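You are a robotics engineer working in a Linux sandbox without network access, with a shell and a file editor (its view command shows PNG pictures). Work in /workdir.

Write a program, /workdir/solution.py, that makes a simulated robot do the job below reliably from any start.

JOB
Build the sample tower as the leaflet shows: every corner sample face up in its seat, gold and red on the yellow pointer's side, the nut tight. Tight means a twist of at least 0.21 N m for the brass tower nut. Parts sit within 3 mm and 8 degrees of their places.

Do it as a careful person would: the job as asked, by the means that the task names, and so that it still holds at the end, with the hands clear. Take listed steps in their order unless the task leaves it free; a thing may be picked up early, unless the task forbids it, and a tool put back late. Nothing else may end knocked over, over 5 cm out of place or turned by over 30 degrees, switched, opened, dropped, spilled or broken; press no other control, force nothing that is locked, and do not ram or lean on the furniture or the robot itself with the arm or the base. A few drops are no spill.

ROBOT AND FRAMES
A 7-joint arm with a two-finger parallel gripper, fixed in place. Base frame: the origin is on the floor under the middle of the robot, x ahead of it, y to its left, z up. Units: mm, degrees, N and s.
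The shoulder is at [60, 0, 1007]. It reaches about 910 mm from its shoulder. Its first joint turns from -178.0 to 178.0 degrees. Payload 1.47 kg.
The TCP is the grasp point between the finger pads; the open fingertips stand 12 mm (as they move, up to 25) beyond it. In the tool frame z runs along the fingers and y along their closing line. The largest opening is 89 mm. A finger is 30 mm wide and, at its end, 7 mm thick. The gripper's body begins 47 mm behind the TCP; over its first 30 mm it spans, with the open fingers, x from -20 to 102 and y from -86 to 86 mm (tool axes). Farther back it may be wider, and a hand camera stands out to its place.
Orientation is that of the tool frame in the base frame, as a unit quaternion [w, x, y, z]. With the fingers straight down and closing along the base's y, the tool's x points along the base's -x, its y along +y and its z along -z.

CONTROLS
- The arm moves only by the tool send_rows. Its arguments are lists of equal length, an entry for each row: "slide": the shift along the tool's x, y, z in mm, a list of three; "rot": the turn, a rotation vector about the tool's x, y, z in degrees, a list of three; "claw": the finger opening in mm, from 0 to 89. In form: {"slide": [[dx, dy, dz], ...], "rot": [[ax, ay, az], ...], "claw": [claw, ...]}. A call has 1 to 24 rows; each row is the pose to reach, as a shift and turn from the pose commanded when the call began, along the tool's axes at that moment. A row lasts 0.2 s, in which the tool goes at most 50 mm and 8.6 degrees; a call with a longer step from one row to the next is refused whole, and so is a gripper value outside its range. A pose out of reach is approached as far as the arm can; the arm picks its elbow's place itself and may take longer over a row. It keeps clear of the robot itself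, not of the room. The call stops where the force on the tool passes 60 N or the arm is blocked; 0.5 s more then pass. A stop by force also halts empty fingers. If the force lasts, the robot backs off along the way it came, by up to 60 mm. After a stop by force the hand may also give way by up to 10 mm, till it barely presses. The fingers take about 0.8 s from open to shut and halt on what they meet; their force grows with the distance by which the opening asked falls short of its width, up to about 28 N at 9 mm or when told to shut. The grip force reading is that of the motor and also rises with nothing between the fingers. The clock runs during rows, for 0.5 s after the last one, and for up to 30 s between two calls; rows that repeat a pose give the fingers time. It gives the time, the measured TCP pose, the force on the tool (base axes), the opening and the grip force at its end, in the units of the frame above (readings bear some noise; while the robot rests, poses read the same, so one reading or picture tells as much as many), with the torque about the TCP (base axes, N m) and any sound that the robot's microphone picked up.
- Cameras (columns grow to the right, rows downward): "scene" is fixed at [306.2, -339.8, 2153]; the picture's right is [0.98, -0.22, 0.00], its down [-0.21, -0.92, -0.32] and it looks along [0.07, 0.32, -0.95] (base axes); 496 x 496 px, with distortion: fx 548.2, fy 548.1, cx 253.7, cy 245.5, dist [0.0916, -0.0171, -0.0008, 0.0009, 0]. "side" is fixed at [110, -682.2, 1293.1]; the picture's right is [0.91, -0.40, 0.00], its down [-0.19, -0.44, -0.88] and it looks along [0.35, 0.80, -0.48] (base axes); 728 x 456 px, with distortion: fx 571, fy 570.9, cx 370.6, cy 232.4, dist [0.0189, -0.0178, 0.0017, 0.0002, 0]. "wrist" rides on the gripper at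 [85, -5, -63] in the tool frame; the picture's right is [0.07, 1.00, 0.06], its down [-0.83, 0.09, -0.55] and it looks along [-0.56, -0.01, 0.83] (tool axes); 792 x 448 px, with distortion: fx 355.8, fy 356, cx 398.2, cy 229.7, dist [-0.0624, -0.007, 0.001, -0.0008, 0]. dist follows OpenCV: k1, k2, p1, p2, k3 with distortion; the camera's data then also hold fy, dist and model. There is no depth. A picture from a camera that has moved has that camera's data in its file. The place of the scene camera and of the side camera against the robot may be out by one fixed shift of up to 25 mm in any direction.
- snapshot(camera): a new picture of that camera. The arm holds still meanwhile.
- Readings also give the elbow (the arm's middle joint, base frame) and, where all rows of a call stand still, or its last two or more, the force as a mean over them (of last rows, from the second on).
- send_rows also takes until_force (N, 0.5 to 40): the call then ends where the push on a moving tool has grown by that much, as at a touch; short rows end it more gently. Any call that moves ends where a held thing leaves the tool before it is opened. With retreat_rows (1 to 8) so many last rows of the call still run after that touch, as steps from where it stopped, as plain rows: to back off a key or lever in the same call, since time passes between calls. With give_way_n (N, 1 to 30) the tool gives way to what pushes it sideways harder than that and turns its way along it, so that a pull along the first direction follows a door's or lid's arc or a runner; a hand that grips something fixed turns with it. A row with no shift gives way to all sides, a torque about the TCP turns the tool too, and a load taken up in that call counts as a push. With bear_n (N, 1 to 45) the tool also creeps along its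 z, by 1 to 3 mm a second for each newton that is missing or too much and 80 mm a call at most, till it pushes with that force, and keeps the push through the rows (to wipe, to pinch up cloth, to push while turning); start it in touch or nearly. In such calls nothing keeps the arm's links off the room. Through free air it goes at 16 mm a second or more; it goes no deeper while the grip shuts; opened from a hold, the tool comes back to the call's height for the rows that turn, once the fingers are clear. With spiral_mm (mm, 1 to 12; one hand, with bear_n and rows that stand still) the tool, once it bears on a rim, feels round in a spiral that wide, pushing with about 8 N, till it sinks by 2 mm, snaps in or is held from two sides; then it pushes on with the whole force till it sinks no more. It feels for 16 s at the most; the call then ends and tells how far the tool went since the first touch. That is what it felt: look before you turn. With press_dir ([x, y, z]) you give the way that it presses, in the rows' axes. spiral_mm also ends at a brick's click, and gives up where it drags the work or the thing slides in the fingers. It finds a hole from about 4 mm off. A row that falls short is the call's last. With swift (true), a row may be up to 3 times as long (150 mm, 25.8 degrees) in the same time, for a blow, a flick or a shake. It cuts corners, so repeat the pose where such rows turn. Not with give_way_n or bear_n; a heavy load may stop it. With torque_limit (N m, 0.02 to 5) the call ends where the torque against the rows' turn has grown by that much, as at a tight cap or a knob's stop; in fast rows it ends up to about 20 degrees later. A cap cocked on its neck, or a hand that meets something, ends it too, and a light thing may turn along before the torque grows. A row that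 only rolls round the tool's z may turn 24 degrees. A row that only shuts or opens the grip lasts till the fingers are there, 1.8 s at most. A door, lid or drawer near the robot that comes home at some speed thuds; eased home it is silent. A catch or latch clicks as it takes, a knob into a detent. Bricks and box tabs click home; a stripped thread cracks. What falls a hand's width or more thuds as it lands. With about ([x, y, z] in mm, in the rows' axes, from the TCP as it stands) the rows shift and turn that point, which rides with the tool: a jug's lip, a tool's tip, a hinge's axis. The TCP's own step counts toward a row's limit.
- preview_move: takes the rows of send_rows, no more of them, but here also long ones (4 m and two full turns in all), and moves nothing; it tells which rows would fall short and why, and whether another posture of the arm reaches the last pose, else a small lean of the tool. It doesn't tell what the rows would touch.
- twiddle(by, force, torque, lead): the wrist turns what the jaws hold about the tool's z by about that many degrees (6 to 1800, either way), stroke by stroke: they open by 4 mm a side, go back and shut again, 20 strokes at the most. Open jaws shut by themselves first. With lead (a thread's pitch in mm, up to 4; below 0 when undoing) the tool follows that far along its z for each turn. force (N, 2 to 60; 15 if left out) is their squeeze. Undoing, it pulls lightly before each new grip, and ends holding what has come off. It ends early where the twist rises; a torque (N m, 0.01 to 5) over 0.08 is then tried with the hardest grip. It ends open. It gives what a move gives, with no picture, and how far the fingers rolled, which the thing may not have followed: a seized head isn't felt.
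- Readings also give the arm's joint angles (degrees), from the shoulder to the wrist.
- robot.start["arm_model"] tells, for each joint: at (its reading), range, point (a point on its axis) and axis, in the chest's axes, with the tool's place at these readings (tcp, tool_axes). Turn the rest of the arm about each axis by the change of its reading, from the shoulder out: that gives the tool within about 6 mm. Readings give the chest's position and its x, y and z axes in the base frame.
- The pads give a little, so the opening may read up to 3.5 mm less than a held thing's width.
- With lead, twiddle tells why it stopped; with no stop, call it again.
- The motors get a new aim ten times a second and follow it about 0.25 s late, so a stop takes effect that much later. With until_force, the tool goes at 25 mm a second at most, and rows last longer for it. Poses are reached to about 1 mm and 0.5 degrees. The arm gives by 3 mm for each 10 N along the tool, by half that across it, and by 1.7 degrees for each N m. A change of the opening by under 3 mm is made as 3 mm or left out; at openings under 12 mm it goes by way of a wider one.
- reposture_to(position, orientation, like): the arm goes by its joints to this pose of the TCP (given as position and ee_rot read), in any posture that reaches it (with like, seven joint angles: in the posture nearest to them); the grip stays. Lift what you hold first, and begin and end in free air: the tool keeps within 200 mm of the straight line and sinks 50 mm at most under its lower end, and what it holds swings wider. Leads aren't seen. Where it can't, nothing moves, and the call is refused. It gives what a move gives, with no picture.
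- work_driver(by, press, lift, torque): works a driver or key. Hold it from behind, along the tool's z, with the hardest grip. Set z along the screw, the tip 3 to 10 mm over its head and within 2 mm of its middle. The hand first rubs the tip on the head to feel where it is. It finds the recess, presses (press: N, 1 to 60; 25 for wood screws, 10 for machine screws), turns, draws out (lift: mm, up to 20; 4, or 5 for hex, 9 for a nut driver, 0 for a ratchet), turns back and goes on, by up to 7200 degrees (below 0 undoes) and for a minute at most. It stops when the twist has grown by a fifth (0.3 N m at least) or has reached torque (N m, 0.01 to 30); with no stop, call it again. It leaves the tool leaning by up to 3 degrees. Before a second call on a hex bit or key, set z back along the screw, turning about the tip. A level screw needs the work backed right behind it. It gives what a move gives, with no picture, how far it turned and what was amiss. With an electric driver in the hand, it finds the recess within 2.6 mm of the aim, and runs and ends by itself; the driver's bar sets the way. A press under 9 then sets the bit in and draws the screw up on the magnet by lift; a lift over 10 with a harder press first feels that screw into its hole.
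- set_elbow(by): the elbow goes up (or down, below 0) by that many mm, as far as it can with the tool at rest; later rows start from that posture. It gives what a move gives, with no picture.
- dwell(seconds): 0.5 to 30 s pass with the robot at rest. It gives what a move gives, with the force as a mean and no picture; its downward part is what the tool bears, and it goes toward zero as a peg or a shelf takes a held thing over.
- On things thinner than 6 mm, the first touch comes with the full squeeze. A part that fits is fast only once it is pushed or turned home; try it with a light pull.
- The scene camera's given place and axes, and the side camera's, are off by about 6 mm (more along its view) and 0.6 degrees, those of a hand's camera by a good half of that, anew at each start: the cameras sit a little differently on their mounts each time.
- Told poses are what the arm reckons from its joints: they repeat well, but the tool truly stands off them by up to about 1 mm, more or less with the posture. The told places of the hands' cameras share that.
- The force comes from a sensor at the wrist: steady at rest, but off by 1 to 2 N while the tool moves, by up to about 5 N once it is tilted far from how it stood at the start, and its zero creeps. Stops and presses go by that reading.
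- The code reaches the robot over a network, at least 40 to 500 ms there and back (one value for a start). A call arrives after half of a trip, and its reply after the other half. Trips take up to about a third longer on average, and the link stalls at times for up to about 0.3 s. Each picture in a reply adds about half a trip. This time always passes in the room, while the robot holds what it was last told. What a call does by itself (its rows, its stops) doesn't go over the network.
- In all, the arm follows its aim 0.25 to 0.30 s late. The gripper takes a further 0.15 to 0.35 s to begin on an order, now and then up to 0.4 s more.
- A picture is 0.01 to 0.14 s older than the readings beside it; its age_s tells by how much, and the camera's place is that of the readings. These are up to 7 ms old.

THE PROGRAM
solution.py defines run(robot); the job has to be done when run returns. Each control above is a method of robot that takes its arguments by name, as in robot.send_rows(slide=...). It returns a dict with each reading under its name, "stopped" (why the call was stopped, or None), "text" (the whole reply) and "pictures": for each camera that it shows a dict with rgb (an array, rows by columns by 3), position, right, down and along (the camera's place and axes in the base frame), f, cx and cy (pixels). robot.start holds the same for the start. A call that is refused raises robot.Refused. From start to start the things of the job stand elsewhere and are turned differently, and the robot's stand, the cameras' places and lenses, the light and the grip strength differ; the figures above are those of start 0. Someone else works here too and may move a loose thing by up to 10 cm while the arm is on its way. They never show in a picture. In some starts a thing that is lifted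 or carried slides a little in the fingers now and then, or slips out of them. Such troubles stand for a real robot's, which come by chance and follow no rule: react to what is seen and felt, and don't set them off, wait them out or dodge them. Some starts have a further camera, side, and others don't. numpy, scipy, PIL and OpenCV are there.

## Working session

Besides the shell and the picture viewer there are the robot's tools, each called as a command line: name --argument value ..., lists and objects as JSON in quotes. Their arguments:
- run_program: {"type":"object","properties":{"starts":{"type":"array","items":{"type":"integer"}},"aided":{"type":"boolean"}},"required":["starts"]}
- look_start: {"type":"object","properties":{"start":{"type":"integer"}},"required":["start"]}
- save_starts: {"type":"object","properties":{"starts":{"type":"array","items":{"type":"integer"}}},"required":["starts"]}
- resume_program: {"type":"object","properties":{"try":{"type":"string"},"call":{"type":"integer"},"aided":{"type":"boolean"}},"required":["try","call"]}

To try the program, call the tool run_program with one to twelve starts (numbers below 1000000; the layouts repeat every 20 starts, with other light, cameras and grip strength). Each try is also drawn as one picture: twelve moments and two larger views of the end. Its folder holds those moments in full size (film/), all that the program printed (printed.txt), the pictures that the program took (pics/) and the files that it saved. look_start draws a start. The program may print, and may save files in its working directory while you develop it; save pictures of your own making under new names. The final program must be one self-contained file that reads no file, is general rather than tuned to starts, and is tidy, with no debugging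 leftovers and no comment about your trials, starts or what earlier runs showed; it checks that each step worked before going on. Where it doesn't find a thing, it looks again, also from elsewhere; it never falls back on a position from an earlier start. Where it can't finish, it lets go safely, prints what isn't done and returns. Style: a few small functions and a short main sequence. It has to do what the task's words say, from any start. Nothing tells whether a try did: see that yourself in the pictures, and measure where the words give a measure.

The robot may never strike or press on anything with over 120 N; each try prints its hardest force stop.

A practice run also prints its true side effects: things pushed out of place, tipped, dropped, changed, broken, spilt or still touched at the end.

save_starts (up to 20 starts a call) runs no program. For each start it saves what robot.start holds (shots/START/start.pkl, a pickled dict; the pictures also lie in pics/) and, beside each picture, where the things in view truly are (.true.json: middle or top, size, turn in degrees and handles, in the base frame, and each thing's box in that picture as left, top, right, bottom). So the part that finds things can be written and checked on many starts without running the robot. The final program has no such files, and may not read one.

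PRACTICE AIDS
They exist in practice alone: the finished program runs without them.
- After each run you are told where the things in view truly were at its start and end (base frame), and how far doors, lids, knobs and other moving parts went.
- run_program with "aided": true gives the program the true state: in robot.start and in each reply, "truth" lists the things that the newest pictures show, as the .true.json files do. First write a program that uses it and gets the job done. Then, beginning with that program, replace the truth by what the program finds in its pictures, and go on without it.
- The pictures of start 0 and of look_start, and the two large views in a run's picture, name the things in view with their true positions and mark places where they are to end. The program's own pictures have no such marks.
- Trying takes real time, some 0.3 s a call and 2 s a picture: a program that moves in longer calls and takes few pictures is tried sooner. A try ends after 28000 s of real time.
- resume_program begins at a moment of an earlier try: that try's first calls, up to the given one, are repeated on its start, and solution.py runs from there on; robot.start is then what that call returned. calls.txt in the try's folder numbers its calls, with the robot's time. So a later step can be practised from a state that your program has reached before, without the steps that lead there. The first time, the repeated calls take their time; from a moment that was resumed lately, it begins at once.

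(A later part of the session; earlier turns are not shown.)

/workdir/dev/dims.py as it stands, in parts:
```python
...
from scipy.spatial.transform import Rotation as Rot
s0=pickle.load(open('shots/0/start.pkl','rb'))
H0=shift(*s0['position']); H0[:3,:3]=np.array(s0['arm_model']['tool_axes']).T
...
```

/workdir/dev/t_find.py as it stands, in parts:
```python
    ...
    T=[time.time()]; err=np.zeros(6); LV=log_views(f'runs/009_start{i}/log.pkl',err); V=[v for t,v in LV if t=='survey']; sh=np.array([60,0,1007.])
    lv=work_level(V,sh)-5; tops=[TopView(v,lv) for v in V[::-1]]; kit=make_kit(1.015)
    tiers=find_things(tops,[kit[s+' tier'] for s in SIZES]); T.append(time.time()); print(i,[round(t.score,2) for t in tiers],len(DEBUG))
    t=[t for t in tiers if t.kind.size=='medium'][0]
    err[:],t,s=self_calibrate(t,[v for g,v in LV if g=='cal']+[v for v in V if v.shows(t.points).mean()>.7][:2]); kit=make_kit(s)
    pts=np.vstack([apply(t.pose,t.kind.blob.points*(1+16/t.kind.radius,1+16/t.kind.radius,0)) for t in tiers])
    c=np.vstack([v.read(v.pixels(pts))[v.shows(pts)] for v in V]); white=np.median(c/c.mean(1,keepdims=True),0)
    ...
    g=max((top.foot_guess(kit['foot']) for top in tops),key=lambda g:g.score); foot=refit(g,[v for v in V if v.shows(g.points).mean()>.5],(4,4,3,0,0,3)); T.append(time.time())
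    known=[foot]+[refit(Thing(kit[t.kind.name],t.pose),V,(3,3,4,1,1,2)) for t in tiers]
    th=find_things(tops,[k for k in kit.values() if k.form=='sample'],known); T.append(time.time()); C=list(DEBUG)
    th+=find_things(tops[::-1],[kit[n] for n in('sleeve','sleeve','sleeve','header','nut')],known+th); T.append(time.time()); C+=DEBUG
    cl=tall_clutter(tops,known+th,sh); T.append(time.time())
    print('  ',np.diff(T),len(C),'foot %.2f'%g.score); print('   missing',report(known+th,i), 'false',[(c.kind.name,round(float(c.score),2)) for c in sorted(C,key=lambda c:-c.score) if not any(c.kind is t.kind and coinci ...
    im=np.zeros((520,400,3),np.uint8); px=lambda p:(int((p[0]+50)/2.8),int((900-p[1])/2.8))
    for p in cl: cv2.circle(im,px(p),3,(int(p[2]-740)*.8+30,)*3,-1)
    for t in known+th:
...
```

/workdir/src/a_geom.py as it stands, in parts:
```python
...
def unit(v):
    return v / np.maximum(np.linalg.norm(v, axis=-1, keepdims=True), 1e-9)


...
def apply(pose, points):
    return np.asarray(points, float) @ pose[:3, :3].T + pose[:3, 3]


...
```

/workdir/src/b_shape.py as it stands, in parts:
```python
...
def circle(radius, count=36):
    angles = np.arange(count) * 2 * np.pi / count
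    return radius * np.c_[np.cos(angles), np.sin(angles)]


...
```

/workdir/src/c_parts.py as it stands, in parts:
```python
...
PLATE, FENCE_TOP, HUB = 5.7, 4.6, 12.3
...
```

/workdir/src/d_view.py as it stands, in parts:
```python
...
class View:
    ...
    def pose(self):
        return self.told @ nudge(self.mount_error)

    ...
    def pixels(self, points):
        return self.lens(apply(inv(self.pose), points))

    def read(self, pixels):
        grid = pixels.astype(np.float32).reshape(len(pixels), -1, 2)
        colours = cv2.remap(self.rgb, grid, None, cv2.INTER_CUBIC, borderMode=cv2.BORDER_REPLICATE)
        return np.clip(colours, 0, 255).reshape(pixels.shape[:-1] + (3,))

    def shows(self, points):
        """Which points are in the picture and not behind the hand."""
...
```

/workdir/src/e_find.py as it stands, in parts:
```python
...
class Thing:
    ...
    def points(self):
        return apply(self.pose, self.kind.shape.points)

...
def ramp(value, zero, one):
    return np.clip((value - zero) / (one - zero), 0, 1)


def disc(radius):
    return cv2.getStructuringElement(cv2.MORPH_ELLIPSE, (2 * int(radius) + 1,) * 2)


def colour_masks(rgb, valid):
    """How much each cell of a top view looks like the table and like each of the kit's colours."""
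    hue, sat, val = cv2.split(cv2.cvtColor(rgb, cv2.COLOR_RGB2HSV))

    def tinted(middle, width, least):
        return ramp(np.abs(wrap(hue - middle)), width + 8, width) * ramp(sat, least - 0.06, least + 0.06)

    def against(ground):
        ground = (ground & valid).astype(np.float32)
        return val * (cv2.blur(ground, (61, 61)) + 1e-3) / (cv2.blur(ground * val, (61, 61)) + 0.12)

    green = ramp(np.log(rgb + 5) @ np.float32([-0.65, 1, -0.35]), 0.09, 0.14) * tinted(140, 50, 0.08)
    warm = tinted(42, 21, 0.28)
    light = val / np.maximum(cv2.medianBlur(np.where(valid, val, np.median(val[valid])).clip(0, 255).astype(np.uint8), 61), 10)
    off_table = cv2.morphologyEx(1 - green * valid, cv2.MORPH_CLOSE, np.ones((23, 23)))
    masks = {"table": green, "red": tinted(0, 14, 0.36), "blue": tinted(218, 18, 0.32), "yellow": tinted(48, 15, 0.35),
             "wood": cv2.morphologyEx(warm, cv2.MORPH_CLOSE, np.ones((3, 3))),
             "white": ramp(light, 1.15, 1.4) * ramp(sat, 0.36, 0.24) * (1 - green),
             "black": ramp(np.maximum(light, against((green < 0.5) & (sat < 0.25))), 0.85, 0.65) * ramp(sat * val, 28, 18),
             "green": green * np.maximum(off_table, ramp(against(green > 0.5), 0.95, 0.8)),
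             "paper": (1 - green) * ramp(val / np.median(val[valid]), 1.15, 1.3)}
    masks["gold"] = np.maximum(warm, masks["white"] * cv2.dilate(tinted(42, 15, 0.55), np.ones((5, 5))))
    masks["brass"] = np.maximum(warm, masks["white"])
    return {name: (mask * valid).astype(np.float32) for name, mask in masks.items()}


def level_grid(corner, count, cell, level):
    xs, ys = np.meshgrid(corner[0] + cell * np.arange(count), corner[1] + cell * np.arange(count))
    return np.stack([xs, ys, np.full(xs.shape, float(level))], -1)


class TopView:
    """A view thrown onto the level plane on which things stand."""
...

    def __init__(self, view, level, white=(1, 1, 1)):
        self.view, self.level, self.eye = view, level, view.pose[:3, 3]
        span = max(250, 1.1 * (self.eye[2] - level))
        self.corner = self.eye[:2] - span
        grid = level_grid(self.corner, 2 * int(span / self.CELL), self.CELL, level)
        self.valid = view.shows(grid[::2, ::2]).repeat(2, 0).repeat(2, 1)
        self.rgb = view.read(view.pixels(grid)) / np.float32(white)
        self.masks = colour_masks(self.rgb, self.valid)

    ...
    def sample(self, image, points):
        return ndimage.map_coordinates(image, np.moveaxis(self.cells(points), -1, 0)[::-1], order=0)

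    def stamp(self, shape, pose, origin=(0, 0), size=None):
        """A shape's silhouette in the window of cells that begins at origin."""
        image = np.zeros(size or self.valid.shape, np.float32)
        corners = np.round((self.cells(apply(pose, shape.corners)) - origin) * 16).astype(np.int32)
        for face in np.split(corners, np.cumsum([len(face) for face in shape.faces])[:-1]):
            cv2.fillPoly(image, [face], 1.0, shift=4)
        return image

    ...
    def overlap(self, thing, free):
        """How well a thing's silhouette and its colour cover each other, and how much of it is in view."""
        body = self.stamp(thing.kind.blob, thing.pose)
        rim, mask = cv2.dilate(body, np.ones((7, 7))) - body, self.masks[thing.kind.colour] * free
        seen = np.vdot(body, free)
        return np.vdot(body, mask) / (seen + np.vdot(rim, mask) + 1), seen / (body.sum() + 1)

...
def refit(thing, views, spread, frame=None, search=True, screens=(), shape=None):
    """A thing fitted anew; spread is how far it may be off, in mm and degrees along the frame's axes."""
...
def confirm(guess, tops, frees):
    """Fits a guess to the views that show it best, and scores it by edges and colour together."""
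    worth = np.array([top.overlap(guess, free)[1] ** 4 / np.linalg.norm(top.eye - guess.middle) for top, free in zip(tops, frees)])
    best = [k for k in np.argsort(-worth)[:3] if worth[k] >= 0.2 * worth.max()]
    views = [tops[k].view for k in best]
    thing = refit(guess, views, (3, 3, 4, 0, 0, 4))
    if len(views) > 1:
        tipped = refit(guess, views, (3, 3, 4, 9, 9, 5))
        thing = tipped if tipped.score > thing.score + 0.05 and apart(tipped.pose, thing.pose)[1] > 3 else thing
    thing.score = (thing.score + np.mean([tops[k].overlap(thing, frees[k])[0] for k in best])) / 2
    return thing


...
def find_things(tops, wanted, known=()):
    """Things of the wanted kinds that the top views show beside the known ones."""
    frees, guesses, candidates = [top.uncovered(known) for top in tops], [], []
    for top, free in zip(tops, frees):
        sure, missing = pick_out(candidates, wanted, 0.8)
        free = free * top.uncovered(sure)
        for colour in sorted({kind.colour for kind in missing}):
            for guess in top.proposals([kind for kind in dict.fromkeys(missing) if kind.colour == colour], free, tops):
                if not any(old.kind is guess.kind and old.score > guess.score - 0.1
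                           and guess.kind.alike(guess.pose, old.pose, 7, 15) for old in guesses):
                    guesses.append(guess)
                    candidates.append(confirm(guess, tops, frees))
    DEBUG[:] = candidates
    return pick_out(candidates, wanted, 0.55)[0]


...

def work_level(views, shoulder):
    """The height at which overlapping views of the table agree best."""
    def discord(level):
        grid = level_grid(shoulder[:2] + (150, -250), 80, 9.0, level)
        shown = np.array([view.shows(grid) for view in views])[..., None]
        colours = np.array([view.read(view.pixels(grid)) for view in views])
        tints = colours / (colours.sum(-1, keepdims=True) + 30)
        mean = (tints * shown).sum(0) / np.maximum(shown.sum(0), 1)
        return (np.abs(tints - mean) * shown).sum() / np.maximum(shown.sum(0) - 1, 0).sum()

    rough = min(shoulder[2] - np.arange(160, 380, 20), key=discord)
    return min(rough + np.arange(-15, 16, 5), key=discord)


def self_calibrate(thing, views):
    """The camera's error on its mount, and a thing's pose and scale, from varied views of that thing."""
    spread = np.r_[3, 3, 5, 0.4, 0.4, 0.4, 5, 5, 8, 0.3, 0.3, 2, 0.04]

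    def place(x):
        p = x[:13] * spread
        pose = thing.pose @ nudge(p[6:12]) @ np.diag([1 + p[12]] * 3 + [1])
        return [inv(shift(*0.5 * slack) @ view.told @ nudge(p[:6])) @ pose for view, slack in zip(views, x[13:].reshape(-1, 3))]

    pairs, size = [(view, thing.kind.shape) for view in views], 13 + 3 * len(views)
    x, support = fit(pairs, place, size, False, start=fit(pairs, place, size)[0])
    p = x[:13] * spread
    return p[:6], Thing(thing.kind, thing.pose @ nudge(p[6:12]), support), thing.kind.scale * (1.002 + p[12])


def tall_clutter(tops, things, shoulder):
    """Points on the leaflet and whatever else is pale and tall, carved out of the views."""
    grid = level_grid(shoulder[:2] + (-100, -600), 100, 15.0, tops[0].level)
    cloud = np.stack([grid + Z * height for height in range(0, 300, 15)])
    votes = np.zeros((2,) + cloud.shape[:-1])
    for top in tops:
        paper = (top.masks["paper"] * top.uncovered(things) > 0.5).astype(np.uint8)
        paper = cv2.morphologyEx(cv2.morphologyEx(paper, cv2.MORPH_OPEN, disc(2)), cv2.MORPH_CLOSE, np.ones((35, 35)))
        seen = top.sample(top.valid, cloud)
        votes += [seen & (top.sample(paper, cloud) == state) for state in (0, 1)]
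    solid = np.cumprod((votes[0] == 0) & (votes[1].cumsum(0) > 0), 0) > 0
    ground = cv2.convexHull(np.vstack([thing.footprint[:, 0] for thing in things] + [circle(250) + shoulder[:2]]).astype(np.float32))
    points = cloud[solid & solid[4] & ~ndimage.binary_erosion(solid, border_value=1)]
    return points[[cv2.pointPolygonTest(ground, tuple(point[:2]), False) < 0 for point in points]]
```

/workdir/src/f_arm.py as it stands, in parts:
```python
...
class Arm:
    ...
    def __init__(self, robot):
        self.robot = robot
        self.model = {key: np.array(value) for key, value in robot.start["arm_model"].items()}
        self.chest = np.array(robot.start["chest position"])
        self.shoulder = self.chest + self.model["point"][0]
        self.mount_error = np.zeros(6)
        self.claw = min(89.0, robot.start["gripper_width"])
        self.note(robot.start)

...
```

View /workdir/v/a.png

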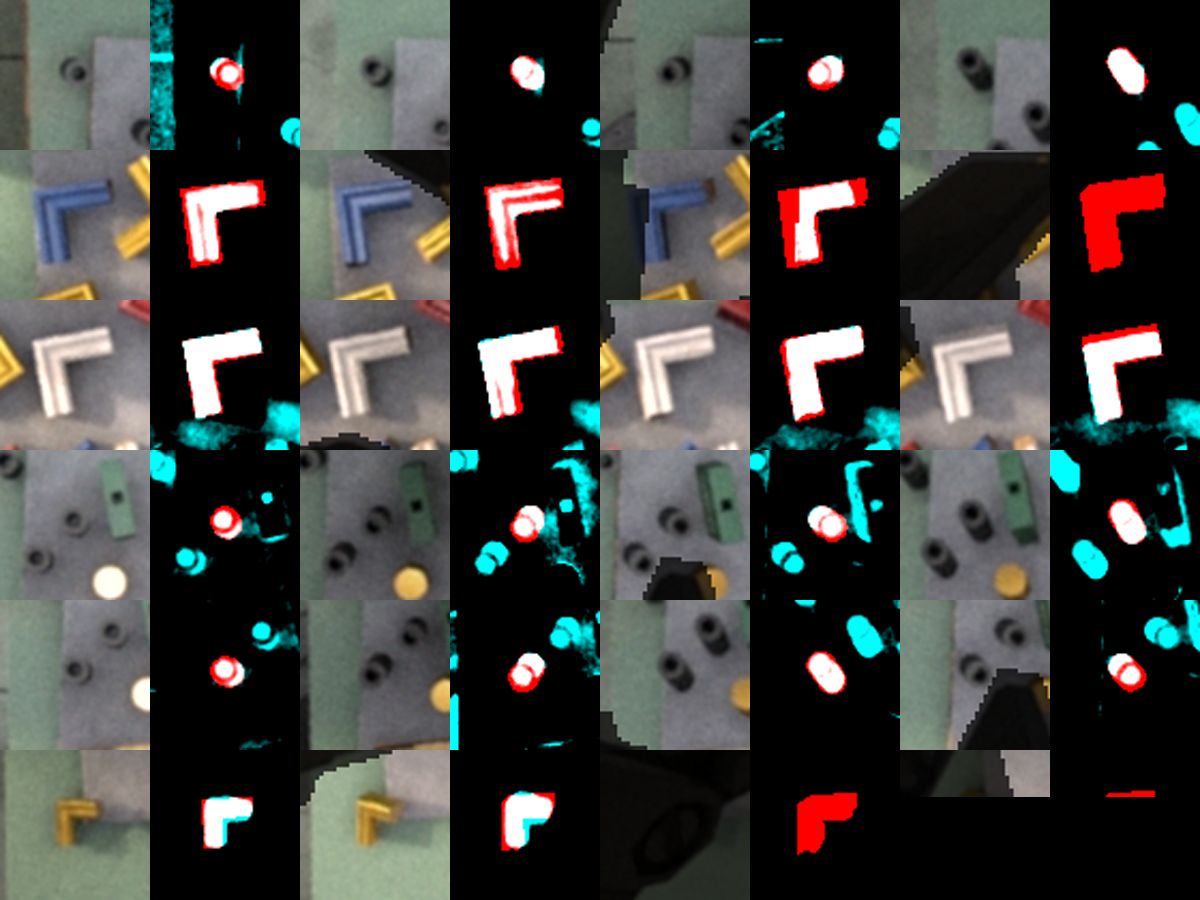

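```bash
cd /workdir; python3 - <<'E'
s=open('src/e_find.py').read()
s=s.replace('''            cv2.fillPoly(image, [face], 1.0, shift=4)
        return image''','''            cv2.fillPoly(image, [face], 1.0, shift=4)
        return image * np.maximum(1.5 * cv2.blur(image, (3, 3)) - 0.5, 0)''')
s=s.replace('"blue": tinted(218, 18, 0.32)','"blue": tinted(218, 18, 0.25)')
s=s.replace(''',
             "paper": (1 - green) * ramp(val / np.median(val[valid]), 1.15, 1.3)}''','}')
s=s.replace('''    masks["brass"] =''','''    masks["black"] = cv2.morphologyEx(masks["black"], cv2.MORPH_CLOSE, disc(2))
    masks["brass"] =''')
s=s.replace('''    def __init__(self, view, level, white=(1, 1, 1)):
        self.view, self.level, self.eye = view, level, view.pose[:3, 3]
        span = max(250, 1.1 * (self.eye[2] - level))
        self.corner = self.eye[:2] - span
        grid = level_grid(self.corner, 2 * int(span / self.CELL), self.CELL, level)
        self.valid = view.shows(grid[::2, ::2]).repeat(2, 0).repeat(2, 1)
        self.rgb = view.read(view.pixels(grid)) / np.float32(white)
''','''    def __init__(self, view, table):
        self.view, self.level, self.eye = view, table.level, view.pose[:3, 3]
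        span = max(250, 1.1 * (self.eye[2] - self.level))
        self.corner = self.eye[:2] - span
        grid = level_grid(self.corner, 2 * int(span / self.CELL), self.CELL, self.level)
        self.valid = (view.shows(grid[::2, ::2]) & table.covers(grid[::2, ::2])).repeat(2, 0).repeat(2, 1)
        self.rgb = view.read(view.pixels(grid)) / table.white
''')
s=s.replace('np.median(val[valid])).clip','np.median(np.r_[val[valid], 100])).clip')
s=s.replace('''    worth = np.array([top.overlap(guess, free)[1] ** 4 / np.linalg.norm(top.eye - guess.middle) for top, free in zip(tops, frees)])
''','''    rays = np.array([top.eye - guess.middle for top in tops])
    worth = np.array([top.overlap(guess, free)[1] for top, free in zip(tops, frees)]) ** 4
    worth *= np.where(unit(rays)[:, 2] > 0.97, 0.7, 1) / np.linalg.norm(rays, axis=1)      # tops glare from right above
''')
s=s[:s.index('def tall_clutter')]
a=s.index('def work_level'); b=s.index('def self_calibrate')
s=s[:a]+s[b:]+'''class Table:
    """The level of the mats, the colour of the light, and where the table's top lies bare."""
    CELL = 12.0

    def __init__(self, views, shoulder):
        def discord(level):
            grid = level_grid(shoulder[:2] + (150, -250), 80, 9.0, level)
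            shown = np.array([view.shows(grid) for view in views])[..., None]
            colours = np.array([view.read(view.pixels(grid)) for view in views])
            tints = colours / (colours.sum(-1, keepdims=True) + 30)
            mean = (tints * shown).sum(0) / np.maximum(shown.sum(0), 1)
            return (np.abs(tints - mean) * shown).sum() / np.maximum(shown.sum(0) - 1, 0).sum()

        rough = min(shoulder[2] - np.arange(160, 380, 20), key=discord)
        self.level = min(rough + np.arange(-15, 16, 5), key=discord) - PLATE
        self.shoulder, self.white = shoulder, np.ones(3, np.float32)
        self.grid = level_grid(shoulder[:2] + (-150, -750), 145, self.CELL, 0)
        self.extent = np.abs(np.linalg.norm((self.grid - shoulder)[..., :2], axis=-1) - 580) < 420
        self.bare = self.extent

    def covers(self, points, region=None):
        cells = np.moveaxis(points - self.grid[0, 0], -1, 0)[1::-1] / self.CELL
        return ndimage.map_coordinates(self.extent if region is None else region, cells, order=0)

    def hull(self, points):
        cells = np.round((points[:, :2] - self.grid[0, 0, :2]) / self.CELL).astype(np.int32)
        return cv2.fillConvexPoly(np.zeros(self.extent.shape, np.uint8), cv2.convexHull(cells), 1) > 0

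    def learn(self, views, tiers):
        """Takes the level and the grey of the mat from the tiers, then maps the green top."""
        self.level = np.median([tier.pose[2, 3] for tier in tiers])
        mat = np.vstack([apply(t.pose, t.kind.blob.points * (1, 1, 0) * (1 + 16 / t.kind.radius)) for t in tiers])
        colours = np.vstack([view.read(view.pixels(mat))[view.shows(mat)] for view in views]) + 1
        tints = colours / colours.mean(1, keepdims=True)
        self.white = np.median(tints[tints[:, 1] < np.percentile(tints[:, 1], 70)], 0)
        tops, grid = [TopView(view, self) for view in views], self.grid + Z * self.level
        green = sum(top.sample(top.masks["table"] - 0.7 * top.valid, grid) for top in tops) > 0
        labels, _ = ndimage.label(ndimage.binary_opening(green))
        self.bare = labels == 1 + np.bincount(labels.ravel())[1:].argmax()
        self.extent &= ndimage.binary_dilation(self.hull(np.r_[self.grid[self.bare], mat]), iterations=2)

    def clutter(self, tops, things):
        """Points on the leaflet and on whatever else hides the table outside the kit's ground."""
        ground = self.hull(np.vstack([thing.points[:, :2] for thing in things] + [circle(150) + self.shoulder[:2]]))
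        cloud = np.stack([self.grid + Z * (self.level + height) for height in np.arange(0, 290, self.CELL)])
        solid = np.broadcast_to(self.extent & ~self.bare & ~ground, cloud.shape[:-1]).copy()
        for top in tops:
            solid &= top.sample(cv2.erode(top.masks["table"], disc(3)), cloud) < 0.8
        solid[0] = ndimage.binary_opening(solid[0], disc(3))
        solid = np.cumprod(solid, 0) > 0
        self.extent &= ~solid[8]
        return cloud[solid & solid[5] & ~ndimage.binary_erosion(solid, border_value=1)]


'''
s=s.replace('wanted, 0.55)[0]','wanted, 0.62)[0]')
open('src/e_find.py','w').write(s)
s=open('dev/t_find.py').read()
s=s.replace("lv=work_level(V,sh)-5; tops=[TopView(v,lv) for v in V[::-1]]","tb=Table(V,sh); tops=[TopView(v,tb) for v in V[::-1]]")
a=s.index("    pts=np.vstack"); b=s.index("    g=max(")
s=s[:a]+"    tiers=[refit(Thing(kit[t.kind.name],t.pose),V,(3,3,4,1,1,2)) for t in tiers]; tb.learn(V,tiers); tops=[TopView(v,tb) for v in V]; T.append(time.time())\n"+s[b:]
s=s.replace("known=[foot]+[refit(Thing(kit[t.kind.name],t.pose),V,(3,3,4,1,1,2)) for t in tiers]","known=[foot]+tiers").replace("tall_clutter(tops,known+th,sh)","tb.clutter(tops,known+th)")
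s=s.replace("    for p in cl:","    for p in tb.grid[tb.extent]: cv2.circle(im,px(p),3,(50,30,0),-1)\n    for p in tb.grid[tb.bare]: cv2.circle(im,px(p),1,(0,90,0),-1)\n    for p in cl:").replace("round(t.score,2)","round(float(t.score),2)")
open('dev/t_find.py','w').write(s)
E
timeout 550 python3 dev/t_find.py 9 44 102 103 114 121 | cut -c1-260
```

```text
9 [0.87, 0.85, 0.83] 7
   [ 3.03  2.19  0.49 13.58  3.99  0.13] 143 foot 0.86
   ?small blue 0.91 z754 t0; ?small white 0.84 z756 t0; ?small red 0.83 z754 t0; ?nut 0.87 z754 t0; ?header 0.86 z755 t0
   missing [] false [('small red sample', 0.7), ('medium red sample', 0.68), ('small gold sample', 0.67), ('small white sample', 0.65), ('large gold sample', 0.65)]
44 [0.83, 0.77, 0.75] 22
   [ 7.5   2.18  0.51  4.82 16.5   0.14] 182 foot 0.79
   ?small red 0.90 z757 t0; ?small white 0.85 z758 t0; ?small blue 0.79 z752 t0; ?nut 0.88 z758 t0; ?header 0.86 z757 t0
   missing ['sleeve'] false [('medium gold sample', 0.69), ('medium gold sample', 0.68), ('large gold sample', 0.67), ('medium gold sample', 0.66), ('large gold sample', 0.66)]
102 [0.81, 0.78, 0.76] 18
   [6.57 2.45 0.59 5.37 2.39 0.16] 44 foot 0.89
   ?small blue 0.89 z756 t0; ?small red 0.88 z755 t0; ?small white 0.85 z754 t13; medium gold 0.83 t5/0; medium white 0.81 t4/0; ?header 0.91 z757 t0; ?nut 0.88 z758 t0
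   missing [] false [('small white sample', 0.78), ('small blue sample', 0.72), ('medium white sample', 0.7), ('large gold sample', 0.65), ('large gold sample', 0.64)]
103 [0.92, 0.89, 0.85] 5
   [ 3.1   2.52  0.57 19.56  1.94  0.14] 126 foot 0.63
   large red 0.92 t10/9; ?small red 0.91 z754 t0; ?small white 0.87 z754 t0; ?small blue 0.86 z754 t0; ?large white 0.80 z752 t8; small gold 0.79 t0/18; ?header 0.93 z752 t0; ?nut 0.83 z752 t0
   missing ['large white sample'] false [('medium white sample', 0.73), ('medium white sample', 0.73), ('medium gold sample', 0.71), ('small blue sample', 0.71), ('large gold sample', 0.69)]
114 [0.89, 0.89, 0.86] 5
   [ 2.9   2.41  0.55 11.98  8.33  0.13] 148 foot 0.73
   ?small red 0.91 z739 t0; ?medium red 0.88 z741 t5; ?small white 0.85 z740 t0; ?small blue 0.83 z738 t13; ?large gold 0.76 z740 t8; small gold 0.76 t10/22; ?header 0.88 z740 t0; ?nut 0.86 z741 t0; sleeve 0.69 t0/0; ?sleeve 0.66 z753 t90; sleeve 0.63 t0/0
   missing ['sleeve', 'large gold sample', 'medium red sample'] false [('medium gold sample', 0.71), ('small gold sample', 0.68), ('medium gold sample', 0.66), ('medium blue sample', 0.65), ('large gold sample', 0.62)]
121 [0.78, 0.77, 0.74] 36
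   [11.62  2.43  0.54 13.35 14.01  0.16] 199 foot 0.84
   ?small red 0.83 z748 t0; ?small white 0.83 z750 t0; ?small blue 0.77 z747 t0; ?header 0.87 z747 t0; ?nut 0.87 z747 t0; ?sleeve 0.67 z762 t90; ?sleeve 0.64 z759 t90
   missing ['sleeve', 'sleeve'] false [('header', 0.69), ('small gold sample', 0.67), ('large gold sample', 0.65), ('large gold sample', 0.65), ('large gold sample', 0.65)]
```

View /workdir/v/a.png

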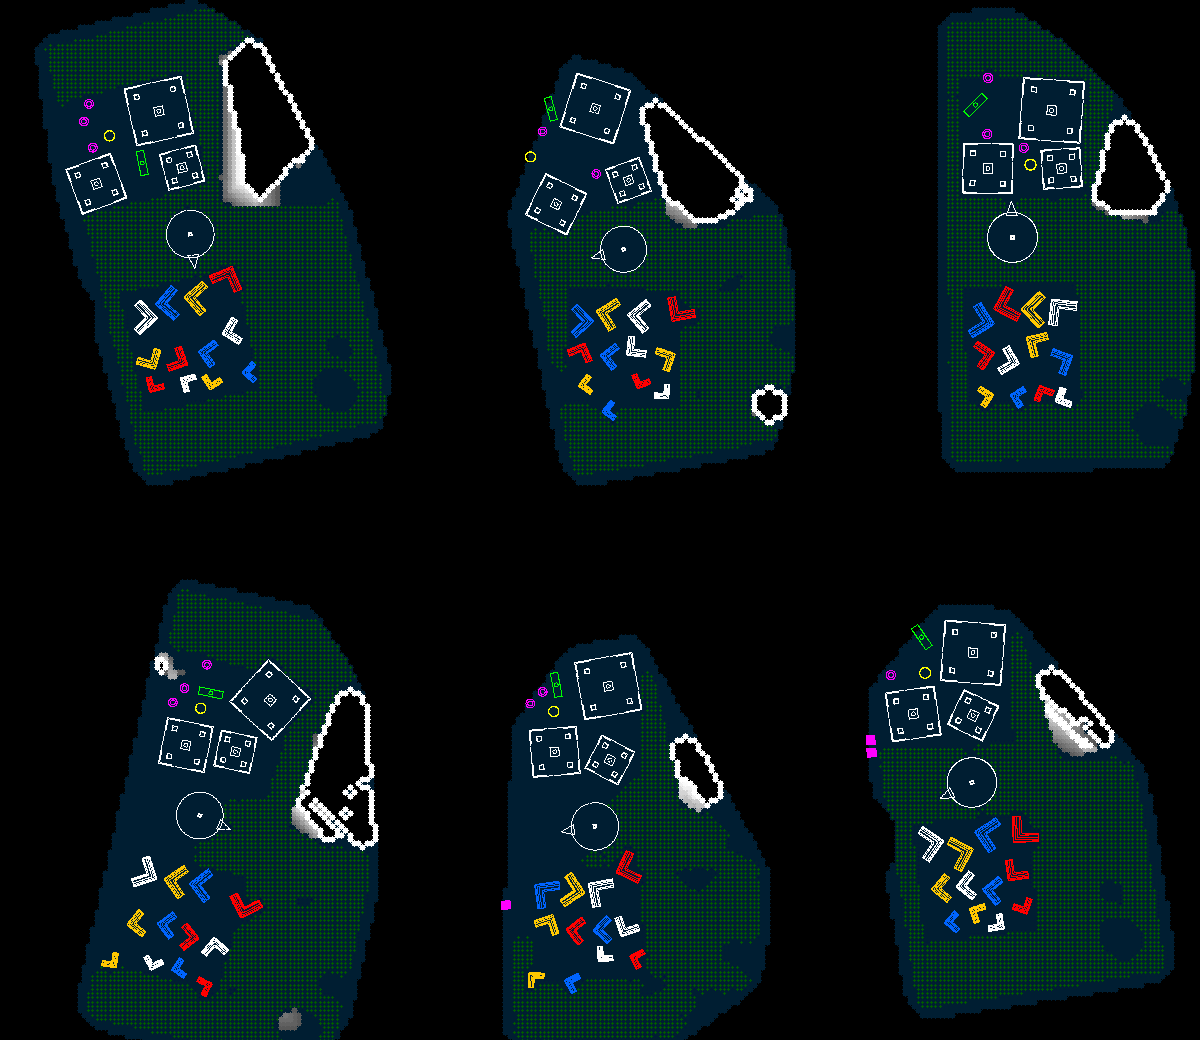

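```bash
cd /workdir; python3 - <<'E'
s=open('src/e_find.py').read()
s=s.replace('''        self.bare = labels == 1 + np.bincount(labels.ravel())[1:].argmax()
        self.extent &= ndimage.binary_dilation(self.hull(np.r_[self.grid[self.bare], mat]), iterations=2)
''','''        self.bare = (labels > 0) & (np.bincount(labels.ravel())[labels] > 40)
        corners = cv2.boxPoints(cv2.minAreaRect(self.grid[self.bare][:, :2].astype(np.float32)))
        self.extent &= ndimage.binary_dilation(self.hull(corners) | self.hull(mat))
''')
open('src/e_find.py','w').write(s)
import pickle,numpy as np
st=pickle.load(open('shots/0/start.pkl','rb')); print(st['arm_model']); print(st.keys())
E
timeout 550 python3 dev/t_find.py 44 114 121 | cut -c1-260; tail -5 runs/009_start9/calls.txt | cut -c1-300
```

```text
{'at': [72.6, -23.3, 0.52, 120.95, 0.27, 82.36, -107.11], 'range': [[-175.0, 175.0], [-116.0, 118.0], [-175.0, 175.0], [-3.0, 181.0], [-175.0, 175.0], [-95.0, 178.0], [-175.0, 175.0]], 'point': [[60.0, 0.0, 0.0], [60.0, 0.0, 0.0], [25.3, -110.6, 269.1], [39.3, -64.4, 289.9], [141.0, 270.2, 321.1], [141.0, 270.2, 321.1], [163.1, 342.9, 224.1]], 'axis': [[0.0, 0.0, 1.0], [-0.9543, 0.299, 0.0], [-0.1183, -0.3775, 0.9184], [-0.9567, 0.291, -0.0036], [0.2889, 0.9481, -0.1331], [-0.9565, 0.2916, 0.0011], [-0.0011, 0.0001, -1.0]], 'slides': [False, False, False, False, False, False, False], 'tcp': [162.9, 342.9, 74.3], 'tool_axes': [[-1.0, -0.0028, 0.0011], [-0.0028, 1.0, 0.0001], [-0.0011, 0.0001, -1.0]]}
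dict_keys(['stopped', 'text', 't', 'position', 'ee_rot', 'ft_force', 'torque', 'gripper_width', 'grasp_force', 'joint angles', 'elbow', 'chest position', 'chest axes', 'pictures', 'arm_model'])
44 [0.83, 0.77, 0.75] 22
   [ 8.2   2.38  0.53  4.58 19.54  0.14] 202 foot 0.79
   ?small red 0.90 z757 t0; ?small white 0.85 z758 t0; ?small blue 0.79 z752 t0; ?nut 0.88 z758 t0; ?header 0.82 z757 t0; sleeve 0.80 t90/90
   missing [] false [('small gold sample', 0.76), ('small gold sample', 0.73), ('medium gold sample', 0.7), ('medium gold sample', 0.69), ('medium gold sample', 0.69)]
114 [0.89, 0.89, 0.86] 5
   [ 2.86  2.48  0.53 16.14 14.54  0.13] 234 foot 0.73
   ?small red 0.91 z739 t0; ?medium red 0.88 z741 t5; ?small white 0.85 z740 t0; ?small blue 0.83 z738 t13; ?large gold 0.76 z740 t8; small gold 0.70 t0/22; ?header 0.88 z740 t0; ?nut 0.86 z741 t0; sleeve 0.70 t0/0; ?sleeve 0.66 z753 t90
   missing ['sleeve', 'large gold sample', 'medium red sample'] false [('medium gold sample', 0.71), ('small gold sample', 0.68), ('sleeve', 0.66), ('medium blue sample', 0.65), ('small gold sample', 0.63)]
121 [0.78, 0.77, 0.74] 36
   [11.28  2.19  0.47 11.74  2.8   0.13] 114 foot 0.84
   ?small red 0.83 z748 t0; ?small white 0.83 z750 t0; small gold 0.79 t4/0; ?small blue 0.77 z747 t0; ?header 0.88 z747 t4; ?nut 0.87 z747 t0
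   missing [] false [('small gold sample', 0.71), ('small gold sample', 0.71), ('small gold sample', 0.71), ('small gold sample', 0.7), ('medium gold sample', 0.68)]
48 89.7 s send_rows
49 90.8 s send_rows
50 91.8 s send_rows
51 92.8 s send_rows
52 93.9 s send_rows
```

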